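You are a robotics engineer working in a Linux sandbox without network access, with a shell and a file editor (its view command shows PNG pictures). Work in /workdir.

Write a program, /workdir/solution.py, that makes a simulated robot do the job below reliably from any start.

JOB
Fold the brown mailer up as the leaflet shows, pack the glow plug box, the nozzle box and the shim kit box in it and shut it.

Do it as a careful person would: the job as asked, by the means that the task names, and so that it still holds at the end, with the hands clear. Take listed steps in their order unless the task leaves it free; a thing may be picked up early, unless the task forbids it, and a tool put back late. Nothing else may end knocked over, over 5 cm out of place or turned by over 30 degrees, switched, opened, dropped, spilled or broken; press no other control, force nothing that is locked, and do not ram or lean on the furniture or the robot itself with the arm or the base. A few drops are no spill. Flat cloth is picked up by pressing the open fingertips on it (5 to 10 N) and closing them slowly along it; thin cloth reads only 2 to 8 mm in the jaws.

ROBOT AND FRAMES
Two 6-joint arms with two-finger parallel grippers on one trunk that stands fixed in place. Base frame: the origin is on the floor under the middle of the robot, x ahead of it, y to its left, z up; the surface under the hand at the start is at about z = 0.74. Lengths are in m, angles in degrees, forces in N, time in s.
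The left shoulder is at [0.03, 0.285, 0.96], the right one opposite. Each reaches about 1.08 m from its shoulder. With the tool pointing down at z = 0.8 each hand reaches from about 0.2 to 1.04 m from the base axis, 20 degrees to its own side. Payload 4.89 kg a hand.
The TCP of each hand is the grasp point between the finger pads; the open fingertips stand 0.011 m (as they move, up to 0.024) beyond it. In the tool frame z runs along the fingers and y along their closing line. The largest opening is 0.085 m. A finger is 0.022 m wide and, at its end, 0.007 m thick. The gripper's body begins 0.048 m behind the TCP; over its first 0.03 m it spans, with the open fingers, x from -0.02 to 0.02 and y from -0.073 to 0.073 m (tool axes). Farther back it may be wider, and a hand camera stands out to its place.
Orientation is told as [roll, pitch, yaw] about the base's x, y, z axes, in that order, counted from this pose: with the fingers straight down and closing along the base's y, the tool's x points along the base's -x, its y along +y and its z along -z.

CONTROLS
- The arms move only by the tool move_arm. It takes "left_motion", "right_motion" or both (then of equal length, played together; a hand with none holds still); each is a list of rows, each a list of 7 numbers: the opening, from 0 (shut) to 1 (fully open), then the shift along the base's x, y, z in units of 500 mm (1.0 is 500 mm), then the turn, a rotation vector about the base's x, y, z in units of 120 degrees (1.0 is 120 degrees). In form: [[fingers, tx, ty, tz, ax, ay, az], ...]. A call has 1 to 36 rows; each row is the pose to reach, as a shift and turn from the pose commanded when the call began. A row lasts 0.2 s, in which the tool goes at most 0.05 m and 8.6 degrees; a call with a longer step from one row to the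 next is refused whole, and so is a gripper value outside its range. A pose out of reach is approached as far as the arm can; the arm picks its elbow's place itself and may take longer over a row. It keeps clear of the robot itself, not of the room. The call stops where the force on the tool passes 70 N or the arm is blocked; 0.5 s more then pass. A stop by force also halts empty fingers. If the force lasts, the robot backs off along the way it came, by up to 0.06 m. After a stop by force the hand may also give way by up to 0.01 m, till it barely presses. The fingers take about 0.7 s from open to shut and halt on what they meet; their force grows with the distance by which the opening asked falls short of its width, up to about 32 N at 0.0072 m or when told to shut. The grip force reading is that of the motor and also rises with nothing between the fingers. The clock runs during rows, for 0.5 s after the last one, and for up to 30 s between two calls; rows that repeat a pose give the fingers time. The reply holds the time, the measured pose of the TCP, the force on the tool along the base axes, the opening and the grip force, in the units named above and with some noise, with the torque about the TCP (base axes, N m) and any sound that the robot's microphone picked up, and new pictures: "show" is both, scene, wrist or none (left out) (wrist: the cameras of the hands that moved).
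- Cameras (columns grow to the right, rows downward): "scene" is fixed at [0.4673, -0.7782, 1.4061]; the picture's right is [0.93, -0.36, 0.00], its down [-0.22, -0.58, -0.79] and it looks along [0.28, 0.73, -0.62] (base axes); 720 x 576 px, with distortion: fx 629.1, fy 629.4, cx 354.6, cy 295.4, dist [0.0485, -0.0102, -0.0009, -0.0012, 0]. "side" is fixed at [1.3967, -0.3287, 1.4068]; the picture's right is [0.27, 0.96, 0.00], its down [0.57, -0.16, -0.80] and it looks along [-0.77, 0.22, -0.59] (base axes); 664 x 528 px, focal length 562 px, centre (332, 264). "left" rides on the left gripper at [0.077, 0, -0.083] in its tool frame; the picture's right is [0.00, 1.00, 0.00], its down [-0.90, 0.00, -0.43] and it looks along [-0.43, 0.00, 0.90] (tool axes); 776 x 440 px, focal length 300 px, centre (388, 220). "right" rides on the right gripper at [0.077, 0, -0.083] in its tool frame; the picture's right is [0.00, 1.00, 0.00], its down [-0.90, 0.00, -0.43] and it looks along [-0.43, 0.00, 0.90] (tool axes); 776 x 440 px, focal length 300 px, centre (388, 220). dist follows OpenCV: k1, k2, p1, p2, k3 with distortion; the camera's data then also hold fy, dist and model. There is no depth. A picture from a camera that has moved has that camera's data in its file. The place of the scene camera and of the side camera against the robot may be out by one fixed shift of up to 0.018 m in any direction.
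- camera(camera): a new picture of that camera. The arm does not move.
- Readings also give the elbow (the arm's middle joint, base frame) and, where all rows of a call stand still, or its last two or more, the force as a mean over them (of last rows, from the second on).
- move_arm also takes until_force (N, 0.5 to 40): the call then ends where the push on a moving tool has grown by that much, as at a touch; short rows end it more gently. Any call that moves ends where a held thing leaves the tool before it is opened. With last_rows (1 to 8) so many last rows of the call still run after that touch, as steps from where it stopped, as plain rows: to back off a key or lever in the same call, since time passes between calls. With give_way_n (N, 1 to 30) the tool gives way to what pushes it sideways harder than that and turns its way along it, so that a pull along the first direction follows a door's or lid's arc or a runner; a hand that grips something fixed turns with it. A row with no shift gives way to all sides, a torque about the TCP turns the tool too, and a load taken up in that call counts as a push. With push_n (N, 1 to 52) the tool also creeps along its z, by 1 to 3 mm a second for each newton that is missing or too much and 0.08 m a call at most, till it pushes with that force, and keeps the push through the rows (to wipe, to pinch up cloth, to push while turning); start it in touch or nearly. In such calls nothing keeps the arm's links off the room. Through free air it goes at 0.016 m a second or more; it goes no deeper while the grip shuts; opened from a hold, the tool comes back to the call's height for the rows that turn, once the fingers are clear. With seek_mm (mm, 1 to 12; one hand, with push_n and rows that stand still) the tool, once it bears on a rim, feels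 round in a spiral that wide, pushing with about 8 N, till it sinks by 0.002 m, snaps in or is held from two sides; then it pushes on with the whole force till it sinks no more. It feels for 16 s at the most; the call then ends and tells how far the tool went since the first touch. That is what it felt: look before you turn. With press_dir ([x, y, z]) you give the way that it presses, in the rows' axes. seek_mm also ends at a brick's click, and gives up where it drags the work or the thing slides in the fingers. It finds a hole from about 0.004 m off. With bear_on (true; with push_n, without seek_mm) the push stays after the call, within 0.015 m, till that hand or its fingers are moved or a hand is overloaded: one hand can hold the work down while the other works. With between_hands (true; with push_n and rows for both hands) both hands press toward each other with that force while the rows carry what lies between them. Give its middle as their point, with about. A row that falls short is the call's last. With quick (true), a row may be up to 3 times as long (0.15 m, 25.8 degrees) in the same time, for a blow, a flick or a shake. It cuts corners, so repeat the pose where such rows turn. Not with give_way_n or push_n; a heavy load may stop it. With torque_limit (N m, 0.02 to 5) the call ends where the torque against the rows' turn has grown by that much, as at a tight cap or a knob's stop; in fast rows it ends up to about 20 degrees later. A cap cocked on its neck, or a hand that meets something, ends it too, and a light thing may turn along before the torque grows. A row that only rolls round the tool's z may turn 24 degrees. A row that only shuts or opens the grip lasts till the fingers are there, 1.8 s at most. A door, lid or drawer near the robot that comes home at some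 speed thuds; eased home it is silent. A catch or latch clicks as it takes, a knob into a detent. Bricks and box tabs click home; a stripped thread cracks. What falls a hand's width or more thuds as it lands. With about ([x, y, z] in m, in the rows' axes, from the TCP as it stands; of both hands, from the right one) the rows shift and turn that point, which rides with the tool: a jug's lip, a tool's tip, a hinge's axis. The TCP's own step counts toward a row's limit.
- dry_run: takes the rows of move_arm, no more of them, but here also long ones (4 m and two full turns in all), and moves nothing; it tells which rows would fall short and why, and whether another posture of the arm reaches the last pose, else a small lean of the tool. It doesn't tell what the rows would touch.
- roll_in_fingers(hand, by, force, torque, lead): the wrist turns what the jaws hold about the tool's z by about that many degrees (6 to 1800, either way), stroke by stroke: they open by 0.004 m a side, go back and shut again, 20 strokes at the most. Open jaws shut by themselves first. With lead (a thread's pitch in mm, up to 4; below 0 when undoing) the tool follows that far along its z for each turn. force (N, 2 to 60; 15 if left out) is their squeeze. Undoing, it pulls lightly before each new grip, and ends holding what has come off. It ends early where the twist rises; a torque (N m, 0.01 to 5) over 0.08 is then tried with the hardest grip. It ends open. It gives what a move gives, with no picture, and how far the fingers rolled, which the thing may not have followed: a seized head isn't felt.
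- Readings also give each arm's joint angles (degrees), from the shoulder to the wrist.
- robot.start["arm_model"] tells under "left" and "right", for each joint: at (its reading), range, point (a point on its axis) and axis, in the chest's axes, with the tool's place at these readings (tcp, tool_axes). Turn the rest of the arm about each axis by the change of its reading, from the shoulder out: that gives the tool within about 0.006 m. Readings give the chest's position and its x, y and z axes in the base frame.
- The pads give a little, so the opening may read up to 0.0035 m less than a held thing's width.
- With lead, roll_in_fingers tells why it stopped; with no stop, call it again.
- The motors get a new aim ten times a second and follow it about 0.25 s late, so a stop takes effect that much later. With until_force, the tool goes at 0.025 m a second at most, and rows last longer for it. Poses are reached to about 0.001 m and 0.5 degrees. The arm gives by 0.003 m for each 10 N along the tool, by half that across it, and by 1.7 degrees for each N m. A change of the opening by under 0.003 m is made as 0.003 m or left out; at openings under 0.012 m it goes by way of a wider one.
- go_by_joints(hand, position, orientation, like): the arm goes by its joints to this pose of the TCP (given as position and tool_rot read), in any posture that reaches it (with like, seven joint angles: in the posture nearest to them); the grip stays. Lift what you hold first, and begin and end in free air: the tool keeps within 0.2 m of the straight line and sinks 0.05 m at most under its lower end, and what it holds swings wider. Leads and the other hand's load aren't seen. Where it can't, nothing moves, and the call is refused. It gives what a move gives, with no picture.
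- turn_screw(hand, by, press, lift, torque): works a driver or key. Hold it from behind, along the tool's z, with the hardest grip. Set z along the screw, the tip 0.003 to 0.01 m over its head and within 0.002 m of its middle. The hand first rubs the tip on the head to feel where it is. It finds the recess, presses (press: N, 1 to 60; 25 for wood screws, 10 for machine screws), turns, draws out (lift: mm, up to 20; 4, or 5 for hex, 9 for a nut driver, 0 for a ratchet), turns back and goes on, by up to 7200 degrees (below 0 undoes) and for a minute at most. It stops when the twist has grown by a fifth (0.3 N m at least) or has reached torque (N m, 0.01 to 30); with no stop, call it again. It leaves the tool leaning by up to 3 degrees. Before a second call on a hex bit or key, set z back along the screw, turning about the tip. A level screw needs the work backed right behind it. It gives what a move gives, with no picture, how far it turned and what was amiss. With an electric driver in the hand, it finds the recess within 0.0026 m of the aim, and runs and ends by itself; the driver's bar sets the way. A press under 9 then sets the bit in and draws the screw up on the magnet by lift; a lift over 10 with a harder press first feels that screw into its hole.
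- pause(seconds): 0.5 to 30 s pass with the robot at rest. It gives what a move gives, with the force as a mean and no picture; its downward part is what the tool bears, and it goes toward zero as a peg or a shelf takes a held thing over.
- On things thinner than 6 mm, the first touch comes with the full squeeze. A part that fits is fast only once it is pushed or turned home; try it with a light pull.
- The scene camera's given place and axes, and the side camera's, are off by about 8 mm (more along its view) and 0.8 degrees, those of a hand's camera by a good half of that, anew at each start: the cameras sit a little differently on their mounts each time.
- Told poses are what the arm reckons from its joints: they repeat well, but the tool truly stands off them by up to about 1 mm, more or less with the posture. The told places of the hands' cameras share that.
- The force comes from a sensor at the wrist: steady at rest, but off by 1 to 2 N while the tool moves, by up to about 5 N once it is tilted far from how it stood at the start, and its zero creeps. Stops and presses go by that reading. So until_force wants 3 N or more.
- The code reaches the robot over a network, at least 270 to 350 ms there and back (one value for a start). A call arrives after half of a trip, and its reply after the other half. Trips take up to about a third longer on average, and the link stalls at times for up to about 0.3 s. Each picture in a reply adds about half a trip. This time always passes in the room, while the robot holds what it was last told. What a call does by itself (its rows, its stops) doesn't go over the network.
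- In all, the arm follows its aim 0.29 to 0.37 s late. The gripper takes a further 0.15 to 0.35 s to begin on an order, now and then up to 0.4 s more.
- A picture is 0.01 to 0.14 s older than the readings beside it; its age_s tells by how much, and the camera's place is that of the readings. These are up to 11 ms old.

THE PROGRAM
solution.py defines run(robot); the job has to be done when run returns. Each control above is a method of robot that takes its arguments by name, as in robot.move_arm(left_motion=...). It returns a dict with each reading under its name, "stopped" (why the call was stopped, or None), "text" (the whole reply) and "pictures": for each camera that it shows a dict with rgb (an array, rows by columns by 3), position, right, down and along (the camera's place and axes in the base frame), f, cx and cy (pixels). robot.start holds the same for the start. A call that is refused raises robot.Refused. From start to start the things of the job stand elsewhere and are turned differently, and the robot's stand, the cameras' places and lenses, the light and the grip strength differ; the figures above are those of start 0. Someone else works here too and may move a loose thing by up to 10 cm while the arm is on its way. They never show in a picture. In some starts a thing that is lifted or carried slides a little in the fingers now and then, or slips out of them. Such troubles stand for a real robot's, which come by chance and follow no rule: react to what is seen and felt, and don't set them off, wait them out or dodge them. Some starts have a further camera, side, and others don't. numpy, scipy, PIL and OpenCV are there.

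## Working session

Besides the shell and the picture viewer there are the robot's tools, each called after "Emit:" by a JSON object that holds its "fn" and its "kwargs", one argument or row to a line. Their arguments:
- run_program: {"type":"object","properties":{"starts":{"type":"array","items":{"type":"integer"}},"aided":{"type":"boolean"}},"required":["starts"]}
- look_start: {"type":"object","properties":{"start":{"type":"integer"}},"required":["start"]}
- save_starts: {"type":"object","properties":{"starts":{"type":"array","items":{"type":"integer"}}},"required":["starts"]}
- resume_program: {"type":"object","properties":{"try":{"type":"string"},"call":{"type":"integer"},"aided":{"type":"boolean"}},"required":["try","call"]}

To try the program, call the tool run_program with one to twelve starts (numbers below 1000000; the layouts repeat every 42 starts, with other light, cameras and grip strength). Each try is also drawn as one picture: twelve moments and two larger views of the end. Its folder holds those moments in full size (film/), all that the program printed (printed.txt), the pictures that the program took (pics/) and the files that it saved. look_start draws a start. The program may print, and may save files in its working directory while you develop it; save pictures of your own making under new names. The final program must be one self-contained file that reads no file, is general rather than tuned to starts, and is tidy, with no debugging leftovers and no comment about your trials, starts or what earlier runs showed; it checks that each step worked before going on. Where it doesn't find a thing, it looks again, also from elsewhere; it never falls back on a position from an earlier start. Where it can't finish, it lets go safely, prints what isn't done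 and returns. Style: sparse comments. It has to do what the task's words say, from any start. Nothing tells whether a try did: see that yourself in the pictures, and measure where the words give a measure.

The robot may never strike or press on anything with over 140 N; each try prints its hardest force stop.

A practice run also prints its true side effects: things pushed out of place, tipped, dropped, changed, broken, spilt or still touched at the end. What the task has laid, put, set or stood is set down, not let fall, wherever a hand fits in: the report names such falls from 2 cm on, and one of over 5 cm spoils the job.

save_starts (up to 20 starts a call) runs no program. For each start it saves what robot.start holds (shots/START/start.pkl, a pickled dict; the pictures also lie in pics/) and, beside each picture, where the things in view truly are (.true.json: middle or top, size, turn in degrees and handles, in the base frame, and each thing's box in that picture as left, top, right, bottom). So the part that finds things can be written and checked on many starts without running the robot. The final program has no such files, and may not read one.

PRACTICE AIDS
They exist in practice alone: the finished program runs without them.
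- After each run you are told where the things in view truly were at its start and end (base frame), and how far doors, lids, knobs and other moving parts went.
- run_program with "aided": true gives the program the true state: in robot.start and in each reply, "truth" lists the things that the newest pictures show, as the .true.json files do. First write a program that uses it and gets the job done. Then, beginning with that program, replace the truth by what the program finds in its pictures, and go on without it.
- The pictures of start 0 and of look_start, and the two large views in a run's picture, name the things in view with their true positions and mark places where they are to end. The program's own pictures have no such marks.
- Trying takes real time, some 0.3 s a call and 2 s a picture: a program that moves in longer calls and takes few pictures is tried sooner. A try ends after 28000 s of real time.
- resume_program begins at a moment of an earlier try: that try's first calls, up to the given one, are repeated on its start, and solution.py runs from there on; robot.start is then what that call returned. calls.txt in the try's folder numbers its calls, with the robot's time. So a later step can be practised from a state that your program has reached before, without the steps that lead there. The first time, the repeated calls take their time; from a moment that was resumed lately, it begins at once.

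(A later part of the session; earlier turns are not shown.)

Emit:
{"fn": "run_program", "kwargs": {
  "starts": [5,23,7,25,13,34,20,41],
  "aided": true
}}

```text
start 5: the program ran to its end; ended at 583 s after 224 calls; force stops 0; side effects: none; picture: runs/034_start5/film.png
truly, at the start (base frame, m): brown mailer middle [0.655, 0.027, 0.741], turned 116.0 degrees; glow plug box middle [0.891, 0.236, 0.748], turned 35.0 degrees; brown mailer inside top [0.652, 0.026, 0.743], turned 116.0 degrees; nozzle box middle [0.672, -0.505, 0.748], turned -141.0 degrees; shim kit box middle [0.737, -0.291, 0.748], turned -16.0 degrees; brown mailer right wall top middle [0.579, 0.185, 0.741], turned to 0.0 degrees (shut 90.0, open 0.0); brown mailer right inner wall middle [0.562, 0.22, 0.741], turned to 0.0 degrees (shut 90.0, open 0.0); brown mailer right outer wall middle [0.596, 0.149, 0.741], turned to -0.0 degrees (shut 90.0, open 0.0); brown mailer right front ear middle [0.685, 0.176, 0.741], turned to -0.0 degrees (shut 90.0, open 0.0); brown mailer right back ear middle [0.52, 0.096, 0.741], turned to 0.0 degrees (shut 90.0, open 0.0); brown mailer left lid wing middle [0.54, -0.155, 0.741], turned to 0.0 degrees (shut 90.0, open 0.0); brown mailer front wall middle [0.739, 0.068, 0.741], turned to 0.0 degrees (shut 90.0, open 0.0); brown mailer back wall middle [0.572, -0.013, 0.741], turned to -0.0 degrees (shut 90.0, open 0.0); brown mailer right lid wing middle [0.44, 0.05, 0.741], turned to 0.0 degrees (shut 90.0, open 0.0); brown mailer left back ear middle [0.625, -0.121, 0.741], turned to 0.0 degrees (shut 90.0, open 0.0); brown mailer left inner wall middle [0.749, -0.165, 0.741], turned to 0.0 degrees (shut 90.0, open 0.0)
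truly, at the end (base frame, m): brown mailer middle [0.613, 0.12, 0.741], turned -91.0 degrees; glow plug box middle [0.746, 0.43, 0.748], turned -11.0 degrees; brown mailer inside top [0.617, 0.12, 0.743], turned -91.0 degrees; nozzle box middle [0.616, 0.121, 0.751], turned 179.0 degrees; shim kit box middle [0.617, 0.121, 0.768], turned -1.0 degrees; brown mailer right lid wing middle [0.669, 0.005, 0.869], turned to 0.2 degrees (shut 90.0, open 0.0); brown mailer right wall top middle [0.612, 0.025, 0.814], turned to 93.7 degrees (shut 90.0, open 0.0); brown mailer left lid wing middle [0.671, 0.234, 0.869], turned to 0.1 degrees (shut 90.0, open 0.0); brown mailer right front ear middle [0.581, 0.025, 0.777], turned to 89.5 degrees (shut 90.0, open 0.0); brown mailer right outer wall middle [0.612, 0.022, 0.778], turned to 89.6 degrees (shut 90.0, open 0.0); brown mailer left back ear middle [0.646, 0.215, 0.777], turned to 89.5 degrees (shut 90.0, open 0.0); brown mailer right inner wall middle [0.612, 0.029, 0.778], turned to 85.7 degrees (shut 90.0, open 0.0); brown mailer left outer wall middle [0.614, 0.219, 0.778], turned to 89.6 degrees (shut 90.0, open 0.0); brown mailer left wall top middle [0.614, 0.215, 0.814], turned to 93.9 degrees (shut 90.0, open 0.0); brown mailer left inner wall middle [0.614, 0.211, 0.778], turned to 85.6 degrees (shut 90.0, open 0.0); brown mailer right back ear middle [0.644, 0.025, 0.777], turned to 89.5 degrees (shut 90.0, open 0.0)
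truly, parts that move: brown mailer right wall top turns from 90 (shut) to 0 (open) degrees: 0 at the start, -0.7 to 96.9 on the way, 93.7 at the end; brown mailer right inner wall turns from 90 (shut) to 0 (open) degrees: 0 at the start, 0 to 109.7 on the way, 85.7 at the end; brown mailer right outer wall turns from 90 (shut) to 0 (open) degrees: -0 at the start, -0 to 90.3 on the way, 89.6 at the end; brown mailer right front ear turns from 90 (shut) to 0 (open) degrees: -0 at the start, -60.2 to 162.1 on the way, 89.5 at the end; brown mailer right back ear turns from 90 (shut) to 0 (open) degrees: 0 at the start, -38.7 to 158.8 on the way, 89.5 at the end; brown mailer left lid wing turns from 90 (shut) to 0 (open) degrees: 0 at the start, 0 to 0.1 on the way, 0.1 at the end; brown mailer front wall turns from 90 (shut) to 0 (open) degrees: 0 at the start, 0 to 155.9 on the way, 89.8 at the end; brown mailer back wall turns from 90 (shut) to 0 (open) degrees: -0 at the start, -0 to 151.6 on the way, 89.4 at the end

start 23: the program ran to its end; ended at 739 s after 278 calls; force stops 0; side effects: none; picture: runs/034_start23/film.png
truly, at the start (base frame, m): brown mailer middle [0.67, -0.114, 0.741], turned 39.0 degrees; glow plug box middle [0.642, 0.276, 0.748], turned 93.0 degrees; brown mailer inside top [0.667, -0.111, 0.743], turned 39.0 degrees; nozzle box middle [0.697, -0.5, 0.748], turned -74.0 degrees; shim kit box middle [0.771, -0.325, 0.748], turned 144.0 degrees; brown mailer left inner wall middle [0.505, -0.251, 0.741], turned to 0.0 degrees (shut 90.0, open 0.0); brown mailer left wall top middle [0.535, -0.226, 0.741], turned to 0.0 degrees (shut 90.0, open 0.0); brown mailer left front ear middle [0.635, -0.262, 0.741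], turned to -0.0 degrees (shut 90.0, open 0.0); brown mailer tuck flap middle [0.497, 0.096, 0.741], turned to -0.0 degrees (shut 90.0, open 0.0); brown mailer left outer wall middle [0.566, -0.2, 0.741], turned to -0.0 degrees (shut 90.0, open 0.0); brown mailer right lid wing middle [0.641, 0.1, 0.741], turned to 0.0 degrees (shut 90.0, open 0.0); brown mailer lid middle [0.552, 0.028, 0.741], turned to -0.0 degrees (shut 90.0, open 0.0); brown mailer right back ear middle [0.704, 0.033, 0.741], turned to 0.0 degrees (shut 90.0, open 0.0); brown mailer back wall middle [0.61, -0.043, 0.741], turned to -0.0 degrees (shut 90.0, open 0.0); brown mailer left back ear middle [0.519, -0.12, 0.741], turned to 0.0 degrees (shut 90.0, open 0.0); brown mailer left lid wing middle [0.465, -0.045, 0.741], turned to 0.0 degrees (shut 90.0, open 0.0)
truly, at the end (base frame, m): brown mailer middle [0.621, 0.109, 0.741], turned -90.0 degrees; glow plug box middle [0.615, 0.108, 0.784], turned 90.0 degrees; brown mailer inside top [0.625, 0.109, 0.743], turned -90.0 degrees; nozzle box middle [0.626, 0.109, 0.751], turned 0.0 degrees; shim kit box middle [0.626, 0.108, 0.768], turned 180.0 degrees; brown mailer left inner wall middle [0.621, 0.221, 0.821], turned to 62.2 degrees (shut 90.0, open 0.0); brown mailer right inner wall middle [0.621, -0.014, 0.817], turned to 65.9 degrees (shut 90.0, open 0.0); brown mailer left lid wing middle [0.71, 0.204, 0.868], turned to 71.5 degrees (shut 90.0, open 0.0); brown mailer left wall top middle [0.622, 0.253, 0.802], turned to 40.9 degrees (shut 90.0, open 0.0); brown mailer right lid wing middle [0.733, -0.006, 0.856], turned to -1.5 degrees (shut 90.0, open 0.0); brown mailer right wall top middle [0.621, -0.044, 0.794], turned to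 38.2 degrees (shut 90.0, open 0.0); brown mailer right front ear middle [0.588, 0.014, 0.778], turned to 89.2 degrees (shut 90.0, open 0.0); brown mailer left front ear middle [0.588, 0.205, 0.778], turned to 88.0 degrees (shut 90.0, open 0.0); brown mailer tuck flap middle [0.773, 0.108, 0.935], turned to -1.2 degrees (shut 90.0, open 0.0); brown mailer left outer wall middle [0.621, 0.23, 0.77], turned to 50.9 degrees (shut 90.0, open 0.0); brown mailer lid middle [0.733, 0.109, 0.857], turned to -1.6 degrees (shut 90.0, open 0.0)
truly, parts that move: brown mailer left inner wall turns from 90 (shut) to 0 (open) degrees: 0 at the start, 0 to 110.7 on the way, 62.2 at the end; brown mailer left wall top turns from 90 (shut) to 0 (open) degrees: 0 at the start, 0 to 73.3 on the way, 40.9 at the end; brown mailer left front ear turns from 90 (shut) to 0 (open) degrees: -0 at the start, -59.1 to 160.9 on the way, 88 at the end; brown mailer tuck flap turns from 90 (shut) to 0 (open) degrees: -0 at the start, -1.2 to 2.7 on the way, -1.2 at the end; brown mailer left outer wall turns from 90 (shut) to 0 (open) degrees: -0 at the start, -0 to 90 on the way, 50.9 at the end; brown mailer right lid wing turns from 90 (shut) to 0 (open) degrees: 0 at the start, -2 to 1.3 on the way, -1.5 at the end; brown mailer lid turns from 90 (shut) to 0 (open) degrees: -0 at the start, -1.8 to 10 on the way, -1.6 at the end; brown mailer right back ear turns from 90 (shut) to 0 (open) degrees: 0 at the start, -29.7 to 156.9 on the way, 87.3 at the end

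start 7: the program ran to its end; ended at 741 s after 280 calls; force stops 0; side effects: none; picture: runs/034_start7/film.png
truly, at the start (base frame, m): brown mailer middle [0.562, 0.006, 0.741], turned -123.0 degrees; glow plug box middle [0.766, 0.34, 0.748], turned -21.0 degrees; brown mailer inside top [0.565, 0.004, 0.743], turned -123.0 degrees; nozzle box middle [0.627, -0.298, 0.748], turned 106.0 degrees; shim kit box middle [0.765, -0.316, 0.748], turned 3.0 degrees; brown mailer left front ear middle [0.551, 0.157, 0.741], turned to -0.0 degrees (shut 90.0, open 0.0); brown mailer left outer wall middle [0.636, 0.119, 0.741], turned to -0.0 degrees (shut 90.0, open 0.0); brown mailer front wall middle [0.484, 0.057, 0.741], turned to -0.0 degrees (shut 90.0, open 0.0); brown mailer left wall top middle [0.658, 0.153, 0.741], turned to 0.0 degrees (shut 90.0, open 0.0); brown mailer left inner wall middle [0.679, 0.186, 0.741], turned to 0.0 degrees (shut 90.0, open 0.0); brown mailer right lid wing middle [0.654, -0.19, 0.741], turned to 0.0 degrees (shut 90.0, open 0.0); brown mailer left back ear middle [0.704, 0.057, 0.741], turned to 0.0 degrees (shut 90.0, open 0.0); brown mailer right back ear middle [0.573, -0.144, 0.741], turned to 0.0 degrees (shut 90.0, open 0.0); brown mailer back wall middle [0.64, -0.044, 0.741], turned to -0.0 degrees (shut 90.0, open 0.0); brown mailer right front ear middle [0.42, -0.044, 0.741], turned to -0.0 degrees (shut 90.0, open 0.0); brown mailer tuck flap middle [0.79, -0.142, 0.741], turned to -0.0 degrees (shut 90.0, open 0.0)
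truly, at the end (base frame, m): brown mailer middle [0.629, 0.129, 0.741], turned -79.0 degrees; glow plug box middle [0.625, 0.128, 0.784], turned -82.0 degrees; brown mailer inside top [0.633, 0.13, 0.743], turned -79.0 degrees; nozzle box middle [0.634, 0.131, 0.751], turned -169.0 degrees; shim kit box middle [0.635, 0.129, 0.768], turned 9.0 degrees; brown mailer tuck flap middle [0.602, 0.124, 0.925], turned to -10.8 degrees (shut 90.0, open 0.0); brown mailer right lid wing middle [0.673, 0.022, 0.852], turned to 10.3 degrees (shut 90.0, open 0.0); brown mailer left lid wing middle [0.626, 0.243, 0.848], turned to 21.8 degrees (shut 90.0, open 0.0); brown mailer lid middle [0.654, 0.134, 0.856], turned to 45.6 degrees (shut 90.0, open 0.0); brown mailer right inner wall middle [0.652, 0.017, 0.812], turned to 74.5 degrees (shut 90.0, open 0.0); brown mailer left inner wall middle [0.607, 0.241, 0.81], turned to 76.7 degrees (shut 90.0, open 0.0); brown mailer right wall top middle [0.658, -0.016, 0.798], turned to 41.0 degrees (shut 90.0, open 0.0); brown mailer left wall top middle [0.601, 0.275, 0.798], turned to 43.0 degrees (shut 90.0, open 0.0); brown mailer right front ear middle [0.615, 0.029, 0.778], turned to 88.2 degrees (shut 90.0, open 0.0); brown mailer left front ear middle [0.578, 0.217, 0.778], turned to 87.6 degrees (shut 90.0, open 0.0); brown mailer right outer wall middle [0.653, 0.008, 0.768], turned to 46.6 degrees (shut 90.0, open 0.0)
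truly, parts that move: brown mailer left front ear turns from 90 (shut) to 0 (open) degrees: -0 at the start, -57.3 to 160.4 on the way, 87.6 at the end; brown mailer left outer wall turns from 90 (shut) to 0 (open) degrees: -0 at the start, -0 to 90 on the way, 47.8 at the end; brown mailer front wall turns from 90 (shut) to 0 (open) degrees: -0 at the start, -0 to 155 on the way, 86.6 at the end; brown mailer left wall top turns from 90 (shut) to 0 (open) degrees: 0 at the start, 0 to 76.2 on the way, 43 at the end; brown mailer left inner wall turns from 90 (shut) to 0 (open) degrees: 0 at the start, 0 to 111.3 on the way, 76.7 at the end; brown mailer right lid wing turns from 90 (shut) to 0 (open) degrees: 0 at the start, -1.2 to 29 on the way, 10.3 at the end; brown mailer left back ear turns from 90 (shut) to 0 (open) degrees: 0 at the start, -29.8 to 157.9 on the way, 86.2 at the end; brown mailer right back ear turns from 90 (shut) to 0 (open) degrees: 0 at the start, -29.8 to 158 on the way, 86.5 at the end

start 25: the program ran to its end; ended at 767 s after 288 calls; force stops 0; side effects: none; picture: runs/034_start25/film.png
truly, at the start (base frame, m): brown mailer middle [0.776, 0.025, 0.741], turned 96.0 degrees; glow plug box middle [0.798, 0.387, 0.748], turned 23.0 degrees; brown mailer inside top [0.772, 0.025, 0.743], turned 96.0 degrees; nozzle box middle [0.57, -0.304, 0.748], turned -82.0 degrees; shim kit box middle [0.806, -0.296, 0.748], turned 178.0 degrees; brown mailer right lid wing middle [0.582, 0.121, 0.741], turned to 0.0 degrees (shut 90.0, open 0.0); brown mailer left lid wing middle [0.604, -0.106, 0.741], turned to 0.0 degrees (shut 90.0, open 0.0); brown mailer right back ear middle [0.673, 0.136, 0.741],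 turned to 0.0 degrees (shut 90.0, open 0.0); brown mailer left back ear middle [0.696, -0.103, 0.741], turned to 0.0 degrees (shut 90.0, open 0.0); brown mailer tuck flap middle [0.505, -0.001, 0.741], turned to -0.0 degrees (shut 90.0, open 0.0); brown mailer lid middle [0.592, 0.008, 0.741], turned to -0.0 degrees (shut 90.0, open 0.0); brown mailer right inner wall middle [0.755, 0.239, 0.741], turned to 0.0 degrees (shut 90.0, open 0.0); brown mailer right wall top middle [0.759, 0.2, 0.741], turned to 0.0 degrees (shut 90.0, open 0.0); brown mailer left inner wall middle [0.797, -0.188, 0.741], turned to 0.0 degrees (shut 90.0, open 0.0); brown mailer right outer wall middle [0.763, 0.16, 0.741], turned to -0.0 degrees (shut 90.0, open 0.0); brown mailer left wall top middle [0.793, -0.149, 0.741], turned to 0.0 degrees (shut 90.0, open 0.0)
truly, at the end (base frame, m): brown mailer middle [0.615, 0.121, 0.741], turned -91.0 degrees; glow plug box middle [0.608, 0.121, 0.784], turned -91.0 degrees; brown mailer inside top [0.619, 0.12, 0.743], turned -91.0 degrees; nozzle box middle [0.618, 0.12, 0.751], turned -1.0 degrees; shim kit box middle [0.62, 0.119, 0.768], turned 179.0 degrees; brown mailer right wall top middle [0.613, 0.025, 0.814], turned to 92.7 degrees (shut 90.0, open 0.0); brown mailer left wall top middle [0.617, 0.216, 0.814], turned to 93.9 degrees (shut 90.0, open 0.0); brown mailer lid middle [0.615, 0.121, 0.812], turned to 91.4 degrees (shut 90.0, open 0.0); brown mailer right lid wing middle [0.615, 0.033, 0.785], turned to 89.9 degrees (shut 90.0, open 0.0); brown mailer left lid wing middle [0.618, 0.206, 0.785], turned to 93.3 degrees (shut 90.0, open 0.0); brown mailer right front ear middle [0.581, 0.026, 0.777], turned to 89.5 degrees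 (shut 90.0, open 0.0); brown mailer left front ear middle [0.585, 0.216, 0.777], turned to 89.5 degrees (shut 90.0, open 0.0); brown mailer right outer wall middle [0.613, 0.022, 0.778], turned to 89.6 degrees (shut 90.0, open 0.0); brown mailer left outer wall middle [0.617, 0.219, 0.778], turned to 89.6 degrees (shut 90.0, open 0.0); brown mailer right inner wall middle [0.613, 0.029, 0.778], turned to 86.7 degrees (shut 90.0, open 0.0); brown mailer left inner wall middle [0.617, 0.212, 0.778], turned to 85.6 degrees (shut 90.0, open 0.0)
truly, parts that move: brown mailer right lid wing turns from 90 (shut) to 0 (open) degrees: 0 at the start, 0 to 167.5 on the way, 89.9 at the end; brown mailer left lid wing turns from 90 (shut) to 0 (open) degrees: 0 at the start, 0 to 167.3 on the way, 93.3 at the end; brown mailer right back ear turns from 90 (shut) to 0 (open) degrees: 0 at the start, -37.7 to 157.8 on the way, 89.5 at the end; brown mailer left back ear turns from 90 (shut) to 0 (open) degrees: 0 at the start, -37.7 to 158.8 on the way, 89.5 at the end; brown mailer tuck flap turns from 90 (shut) to 0 (open) degrees: -0 at the start, -0 to 114.6 on the way, 88.3 at the end; brown mailer lid turns from 90 (shut) to 0 (open) degrees: -0 at the start, -16.1 to 91.4 on the way, 91.4 at the end; brown mailer right inner wall turns from 90 (shut) to 0 (open) degrees: 0 at the start, 0 to 109.5 on the way, 86.7 at the end; brown mailer right wall top turns from 90 (shut) to 0 (open) degrees: 0 at the start, -0.6 to 94.5 on the way, 92.7 at the end

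start 13: the program ran to its end; ended at 7 s after 2 calls; force stops 0; side effects: none; picture: runs/034_start13/film.png
truly, at the start (base frame, m): brown mailer middle [0.647, -0.085, 0.741], turned -113.0 degrees; glow plug box middle [0.936, 0.127, 0.748], turned -137.0 degrees; brown mailer inside top [0.65, -0.086, 0.743], turned -113.0 degrees; nozzle box middle [0.812, -0.338, 0.748], turned -156.0 degrees; shim kit box middle [0.651, -0.45, 0.748], turned -1.0 degrees; brown mailer right inner wall middle [0.562, -0.281, 0.741], turned to 0.0 degrees (shut 90.0, open 0.0); brown mailer right wall top middle [0.577, -0.245, 0.741], turned to 0.0 degrees (shut 90.0, open 0.0); brown mailer left front ear middle [0.61, 0.062, 0.741], turned to -0.0 degrees (shut 90.0, open 0.0); brown mailer right outer wall middle [0.593, -0.209, 0.741], turned to -0.0 degrees (shut 90.0, open 0.0); brown mailer right front ear middle [0.515, -0.159, 0.741], turned to -0.0 degrees (shut 90.0, open 0.0); brown mailer left wall top middle [0.716, 0.076, 0.741], turned to 0.0 degrees (shut 90.0, open 0.0); brown mailer left inner wall middle [0.731, 0.112, 0.741], turned to 0.0 degrees (shut 90.0, open 0.0); brown mailer left outer wall middle [0.7, 0.039, 0.741], turned to -0.0 degrees (shut 90.0, open 0.0); brown mailer front wall middle [0.561, -0.048, 0.741], turned to -0.0 degrees (shut 90.0, open 0.0); brown mailer right back ear middle [0.683, -0.232, 0.741], turned to 0.0 degrees (shut 90.0, open 0.0); brown mailer left back ear middle [0.778, -0.011, 0.741], turned to 0.0 degrees (shut 90.0, open 0.0)
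truly, at the end (base frame, m): brown mailer middle [0.647, -0.085, 0.741], turned -113.0 degrees; glow plug box middle [0.936, 0.127, 0.748], turned -137.0 degrees; brown mailer inside top [0.65, -0.086, 0.743], turned -113.0 degrees; nozzle box middle [0.812, -0.338, 0.748], turned -156.0 degrees; shim kit box middle [0.651, -0.45, 0.748], turned -1.0 degrees; brown mailer left inner wall middle [0.731, 0.112, 0.741], turned to 0.0 degrees (shut 90.0, open 0.0); brown mailer left lid wing middle [0.861, -0.053, 0.741], turned to 0.0 degrees (shut 90.0, open 0.0); brown mailer left back ear middle [0.778, -0.011, 0.741], turned to 0.0 degrees (shut 90.0, open 0.0); brown mailer left wall top middle [0.716, 0.076, 0.741], turned to 0.0 degrees (shut 90.0, open 0.0); brown mailer left outer wall middle [0.7, 0.039, 0.741], turned to -0.0 degrees (shut 90.0, open 0.0); brown mailer lid middle [0.816, -0.158, 0.741], turned to -0.0 degrees (shut 90.0, open 0.0); brown mailer back wall middle [0.732, -0.122, 0.741], turned to -0.0 degrees (shut 90.0, open 0.0); brown mailer left front ear middle [0.61, 0.062, 0.741], turned to -0.0 degrees (shut 90.0, open 0.0); brown mailer tuck flap middle [0.896, -0.193, 0.741], turned to -0.0 degrees (shut 90.0, open 0.0); brown mailer right back ear middle [0.683, -0.232, 0.741], turned to 0.0 degrees (shut 90.0, open 0.0); brown mailer right lid wing middle [0.77, -0.263, 0.741], turned to 0.0 degrees (shut 90.0, open 0.0)
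truly, parts that move: brown mailer right inner wall turns from 90 (shut) to 0 (open) degrees: 0 at the start, 0 to 0 on the way, 0 at the end; brown mailer right wall top turns from 90 (shut) to 0 (open) degrees: 0 at the start, 0 to 0 on the way, 0 at the end; brown mailer left front ear turns from 90 (shut) to 0 (open) degrees: -0 at the start, -0 to -0 on the way, -0 at the end; brown mailer right outer wall turns from 90 (shut) to 0 (open) degrees: -0 at the start, -0 to -0 on the way, -0 at the end; brown mailer right front ear turns from 90 (shut) to 0 (open) degrees: -0 at the start, -0 to -0 on the way, -0 at the end; brown mailer left wall top turns from 90 (shut) to 0 (open) degrees: 0 at the start, 0 to 0 on the way, 0 at the end; brown mailer left inner wall turns from 90 (shut) to 0 (open) degrees: 0 at the start, 0 to 0 on the way, 0 at the end; brown mailer left outer wall turns from 90 (shut) to 0 (open) degrees: -0 at the start, -0 to -0 on the way, -0 at the end

start 34: the program ran to its end; ended at 469 s after 171 calls; force stops 0; side effects: none; picture: runs/034_start34/film.png
truly, at the start (base frame, m): brown mailer middle [0.528, -0.053, 0.741], turned -76.0 degrees; glow plug box middle [0.767, 0.239, 0.748], turned -126.0 degrees; brown mailer inside top [0.532, -0.052, 0.743], turned -76.0 degrees; nozzle box middle [0.54, -0.407, 0.748], turned -93.0 degrees; shim kit box middle [0.702, -0.377, 0.748], turned 51.0 degrees; brown mailer right inner wall middle [0.581, -0.26, 0.741], turned to 0.0 degrees (shut 90.0, open 0.0); brown mailer right wall top middle [0.571, -0.222, 0.741], turned to 0.0 degrees (shut 90.0, open 0.0); brown mailer left wall top middle [0.485, 0.117, 0.741], turned to 0.0 degrees (shut 90.0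, open 0.0); brown mailer left inner wall middle [0.476, 0.155, 0.741], turned to 0.0 degrees (shut 90.0, open 0.0); brown mailer left back ear middle [0.588, 0.086, 0.741], turned to 0.0 degrees (shut 90.0, open 0.0); brown mailer left outer wall middle [0.495, 0.078, 0.741], turned to -0.0 degrees (shut 90.0, open 0.0); brown mailer right outer wall middle [0.561, -0.183, 0.741], turned to -0.0 degrees (shut 90.0, open 0.0); brown mailer right front ear middle [0.469, -0.192, 0.741], turned to -0.0 degrees (shut 90.0, open 0.0); brown mailer left lid wing middle [0.679, 0.103, 0.741], turned to 0.0 degrees (shut 90.0, open 0.0); brown mailer left front ear middle [0.41, 0.042, 0.741], turned to -0.0 degrees (shut 90.0, open 0.0); brown mailer back wall middle [0.619, -0.03, 0.741], turned to -0.0 degrees (shut 90.0, open 0.0)
truly, at the end (base frame, m): brown mailer middle [0.616, 0.11, 0.741], turned -89.0 degrees; glow plug box middle [0.769, 0.411, 0.748], turned -180.0 degrees; brown mailer inside top [0.62, 0.11, 0.743], turned -89.0 degrees; nozzle box middle [0.54, -0.407, 0.748], turned -93.0 degrees; shim kit box middle [0.702, -0.377, 0.748], turned 51.0 degrees; brown mailer left lid wing middle [0.671, 0.226, 0.869], turned to 0.0 degrees (shut 90.0, open 0.0); brown mailer left wall top middle [0.614, 0.205, 0.814], turned to 91.8 degrees (shut 90.0, open 0.0); brown mailer left outer wall middle [0.614, 0.209, 0.778], turned to 89.6 degrees (shut 90.0, open 0.0); brown mailer left inner wall middle [0.614, 0.202, 0.778], turned to 87.7 degrees (shut 90.0, open 0.0); brown mailer left back ear middle [0.646, 0.206, 0.777], turned to 89.5 degrees (shut 90.0, open 0.0); brown mailer tuck flap middle [0.672, 0.111, 0.957], turned to 1.1 degrees (shut 90.0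, open 0.0); brown mailer lid middle [0.673, 0.111, 0.869], turned to 1.1 degrees (shut 90.0, open 0.0); brown mailer front wall middle [0.56, 0.109, 0.778], turned to 89.9 degrees (shut 90.0, open 0.0); brown mailer back wall middle [0.673, 0.111, 0.778], turned to 89.3 degrees (shut 90.0, open 0.0); brown mailer right wall top middle [0.618, 0.015, 0.814], turned to 92.2 degrees (shut 90.0, open 0.0); brown mailer right front ear middle [0.587, 0.015, 0.777], turned to 89.5 degrees (shut 90.0, open 0.0)
truly, parts that move: brown mailer right inner wall turns from 90 (shut) to 0 (open) degrees: 0 at the start, 0 to 106.1 on the way, 87.3 at the end; brown mailer right wall top turns from 90 (shut) to 0 (open) degrees: 0 at the start, -0.6 to 98.5 on the way, 92.2 at the end; brown mailer left wall top turns from 90 (shut) to 0 (open) degrees: 0 at the start, 0 to 98.1 on the way, 91.8 at the end; brown mailer left inner wall turns from 90 (shut) to 0 (open) degrees: 0 at the start, 0 to 107 on the way, 87.7 at the end; brown mailer left back ear turns from 90 (shut) to 0 (open) degrees: 0 at the start, -39.9 to 154 on the way, 89.5 at the end; brown mailer left outer wall turns from 90 (shut) to 0 (open) degrees: -0 at the start, -0 to 89.9 on the way, 89.6 at the end; brown mailer right outer wall turns from 90 (shut) to 0 (open) degrees: -0 at the start, -1.1 to 90.3 on the way, 89.6 at the end; brown mailer right front ear turns from 90 (shut) to 0 (open) degrees: -0 at the start, -59.9 to 161.7 on the way, 89.5 at the end

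start 20: the program ran to its end; ended at 758 s after 285 calls; force stops 0; side effects: none; picture: runs/034_start20/film.png
truly, at the start (base frame, m): brown mailer middle [0.783, 0.11, 0.741], turned 175.0 degrees; glow plug box middle [0.671, 0.315, 0.748], turned 85.0 degrees; brown mailer inside top [0.782, 0.106, 0.743], turned 175.0 degrees; nozzle box middle [0.747, -0.343, 0.748], turned 53.0 degrees; shim kit box middle [0.557, -0.235, 0.748], turned 107.0 degrees; brown mailer right front ear middle [0.671, 0.212, 0.741], turned to -0.0 degrees (shut 90.0, open 0.0); brown mailer right wall top middle [0.608, 0.126, 0.741], turned to 0.0 degrees (shut 90.0, open 0.0); brown mailer right outer wall middle [0.648, 0.122, 0.741], turned to -0.0 degrees (shut 90.0, open 0.0); brown mailer right inner wall middle [0.569, 0.129, 0.741], turned to 0.0 degrees (shut 90.0, open 0.0); brown mailer front wall middle [0.791, 0.202, 0.741], turned to 0.0 degrees (shut 90.0, open 0.0); brown mailer right lid wing middle [0.652, -0.063, 0.741], turned to 0.0 degrees (shut 90.0, open 0.0); brown mailer tuck flap middle [0.757, -0.161, 0.741], turned to -0.0 degrees (shut 90.0, open 0.0); brown mailer right back ear middle [0.654, 0.029, 0.741], turned to 0.0 degrees (shut 90.0, open 0.0); brown mailer lid middle [0.765, -0.074, 0.741], turned to -0.0 degrees (shut 90.0, open 0.0); brown mailer back wall middle [0.774, 0.017, 0.741], turned to -0.0 degrees (shut 90.0, open 0.0); brown mailer left front ear middle [0.911, 0.19, 0.741], turned to -0.0 degrees (shut 90.0, open 0.0)
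truly, at the end (base frame, m): brown mailer middle [0.616, 0.124, 0.741], turned -92.0 degrees; glow plug box middle [0.61, 0.124, 0.784], turned -92.0 degrees; brown mailer inside top [0.62, 0.124, 0.743], turned -92.0 degrees; shim kit box middle [0.622, 0.124, 0.768], turned 179.0 degrees; brown mailer right wall top middle [0.613, 0.029, 0.815], turned to 89.9 degrees (shut 90.0, open 0.0); brown mailer left wall top middle [0.62, 0.219, 0.814], turned to 94.2 degrees (shut 90.0, open 0.0); brown mailer lid middle [0.617, 0.124, 0.812], turned to 91.4 degrees (shut 90.0, open 0.0); brown mailer left lid wing middle [0.621, 0.21, 0.785], turned to 92.2 degrees (shut 90.0, open 0.0); brown mailer right lid wing middle [0.615, 0.038, 0.785], turned to 91.8 degrees (shut 90.0, open 0.0); brown mailer left front ear middle [0.588, 0.22, 0.777], turned to 89.5 degrees (shut 90.0, open 0.0); brown mailer right front ear middle [0.581, 0.03, 0.777], turned to 89.5 degrees (shut 90.0, open 0.0); brown mailer left outer wall middle [0.62, 0.223, 0.778], turned to 89.7 degrees (shut 90.0, open 0.0); brown mailer right outer wall middle [0.613, 0.026, 0.778], turned to 89.6 degrees (shut 90.0, open 0.0); brown mailer right inner wall middle [0.613, 0.033, 0.779], turned to 89.5 degrees (shut 90.0, open 0.0); brown mailer left inner wall middle [0.62, 0.216, 0.778], turned to 85.2 degrees (shut 90.0, open 0.0); brown mailer left back ear middle [0.65, 0.218, 0.776], turned to 89.5 degrees (shut 90.0, open 0.0)
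truly, parts that move: brown mailer right front ear turns from 90 (shut) to 0 (open) degrees: -0 at the start, -61.5 to 160.8 on the way, 89.5 at the end; brown mailer right wall top turns from 90 (shut) to 0 (open) degrees: 0 at the start, -0.6 to 92.5 on the way, 89.9 at the end; brown mailer right outer wall turns from 90 (shut) to 0 (open) degrees: -0 at the start, -0 to 90.3 on the way, 89.6 at the end; brown mailer right inner wall turns from 90 (shut) to 0 (open) degrees: 0 at the start, 0 to 109.8 on the way, 89.5 at the end; brown mailer front wall turns from 90 (shut) to 0 (open) degrees: 0 at the start, 0 to 156.3 on the way, 89.3 at the end; brown mailer right lid wing turns from 90 (shut) to 0 (open) degrees: 0 at the start, 0 to 167.3 on the way, 91.8 at the end; brown mailer tuck flap turns from 90 (shut) to 0 (open) degrees: -0 at the start, -0 to 114.3 on the way, 88.3 at the end; brown mailer right back ear turns from 90 (shut) to 0 (open) degrees: 0 at the start, -35.6 to 155.6 on the way, 89.5 at the end

start 41: the program ran to its end; ended at 759 s after 286 calls; force stops 0; side effects: none; picture: runs/034_start41/film.png
truly, at the start (base frame, m): brown mailer middle [0.667, -0.039, 0.741], turned -12.0 degrees; glow plug box middle [0.583, 0.319, 0.748], turned 153.0 degrees; brown mailer inside top [0.668, -0.035, 0.743], turned -12.0 degrees; nozzle box middle [0.651, -0.527, 0.748], turned 67.0 degrees; shim kit box middle [0.581, -0.343, 0.748], turned -114.0 degrees; brown mailer back wall middle [0.686, 0.053, 0.741], turned to -0.0 degrees (shut 90.0, open 0.0); brown mailer left back ear middle [0.568, 0.076, 0.741], turned to 0.0 degrees (shut 90.0, open 0.0); brown mailer lid middle [0.705, 0.142, 0.741], turned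 to -0.0 degrees (shut 90.0, open 0.0); brown mailer left lid wing middle [0.593, 0.165, 0.741], turned to 0.0 degrees (shut 90.0, open 0.0); brown mailer left outer wall middle [0.535, -0.011, 0.741], turned to -0.0 degrees (shut 90.0, open 0.0); brown mailer tuck flap middle [0.723, 0.228, 0.741], turned to -0.0 degrees (shut 90.0, open 0.0); brown mailer left wall top middle [0.496, -0.003, 0.741], turned to -0.0 degrees (shut 90.0, open 0.0); brown mailer right back ear middle [0.804, 0.026, 0.741], turned to 0.0 degrees (shut 90.0, open 0.0); brown mailer right lid wing middle [0.816, 0.118, 0.741], turned to 0.0 degrees (shut 90.0, open 0.0); brown mailer left inner wall middle [0.458, 0.005, 0.741], turned to -0.0 degrees (shut 90.0, open 0.0); brown mailer front wall middle [0.648, -0.129, 0.741], turned to 0.0 degrees (shut 90.0, open 0.0)
truly, at the end (base frame, m): brown mailer middle [0.609, 0.103, 0.741], turned -89.0 degrees; glow plug box middle [0.602, 0.103, 0.784], turned 91.0 degrees; brown mailer inside top [0.613, 0.103, 0.743], turned -89.0 degrees; nozzle box middle [0.614, 0.102, 0.751], turned 1.0 degrees; shim kit box middle [0.615, 0.103, 0.768], turned -178.0 degrees; brown mailer right inner wall middle [0.611, -0.02, 0.814], turned to 65.7 degrees (shut 90.0, open 0.0); brown mailer left lid wing middle [0.698, 0.201, 0.867], turned to 66.5 degrees (shut 90.0, open 0.0); brown mailer right lid wing middle [0.723, -0.01, 0.856], turned to -1.5 degrees (shut 90.0, open 0.0); brown mailer right wall top middle [0.611, -0.051, 0.793], turned to 43.0 degrees (shut 90.0, open 0.0); brown mailer right front ear middle [0.577, 0.004, 0.778], turned to 82.8 degrees (shut 90.0, open 0.0); brown mailer left front ear middle [0.575, 0.203, 0.778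], turned to 76.8 degrees (shut 90.0, open 0.0); brown mailer tuck flap middle [0.761, 0.104, 0.935], turned to -1.3 degrees (shut 90.0, open 0.0); brown mailer lid middle [0.721, 0.104, 0.857], turned to -1.4 degrees (shut 90.0, open 0.0); brown mailer right back ear middle [0.659, 0.007, 0.784], turned to 86.8 degrees (shut 90.0, open 0.0); brown mailer right outer wall middle [0.611, -0.023, 0.766], turned to 41.2 degrees (shut 90.0, open 0.0); brown mailer left back ear middle [0.657, 0.199, 0.784], turned to 87.8 degrees (shut 90.0, open 0.0)
truly, parts that move: brown mailer back wall turns from 90 (shut) to 0 (open) degrees: -0 at the start, -0 to 149.2 on the way, 65 at the end; brown mailer left back ear turns from 90 (shut) to 0 (open) degrees: 0 at the start, -28.8 to 158 on the way, 87.8 at the end; brown mailer lid turns from 90 (shut) to 0 (open) degrees: -0 at the start, -1.9 to 9.9 on the way, -1.4 at the end; brown mailer left lid wing turns from 90 (shut) to 0 (open) degrees: 0 at the start, 0 to 67.6 on the way, 66.5 at the end; brown mailer left outer wall turns from 90 (shut) to 0 (open) degrees: -0 at the start, -0 to 3.7 on the way, 0.1 at the end; brown mailer tuck flap turns from 90 (shut) to 0 (open) degrees: -0 at the start, -1.3 to 2.7 on the way, -1.3 at the end; brown mailer left wall top turns from 90 (shut) to 0 (open) degrees: -0 at the start, -0 to 3.2 on the way, 0.6 at the end; brown mailer right back ear turns from 90 (shut) to 0 (open) degrees: 0 at the start, -28.8 to 159.4 on the way, 86.8 at the end
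```

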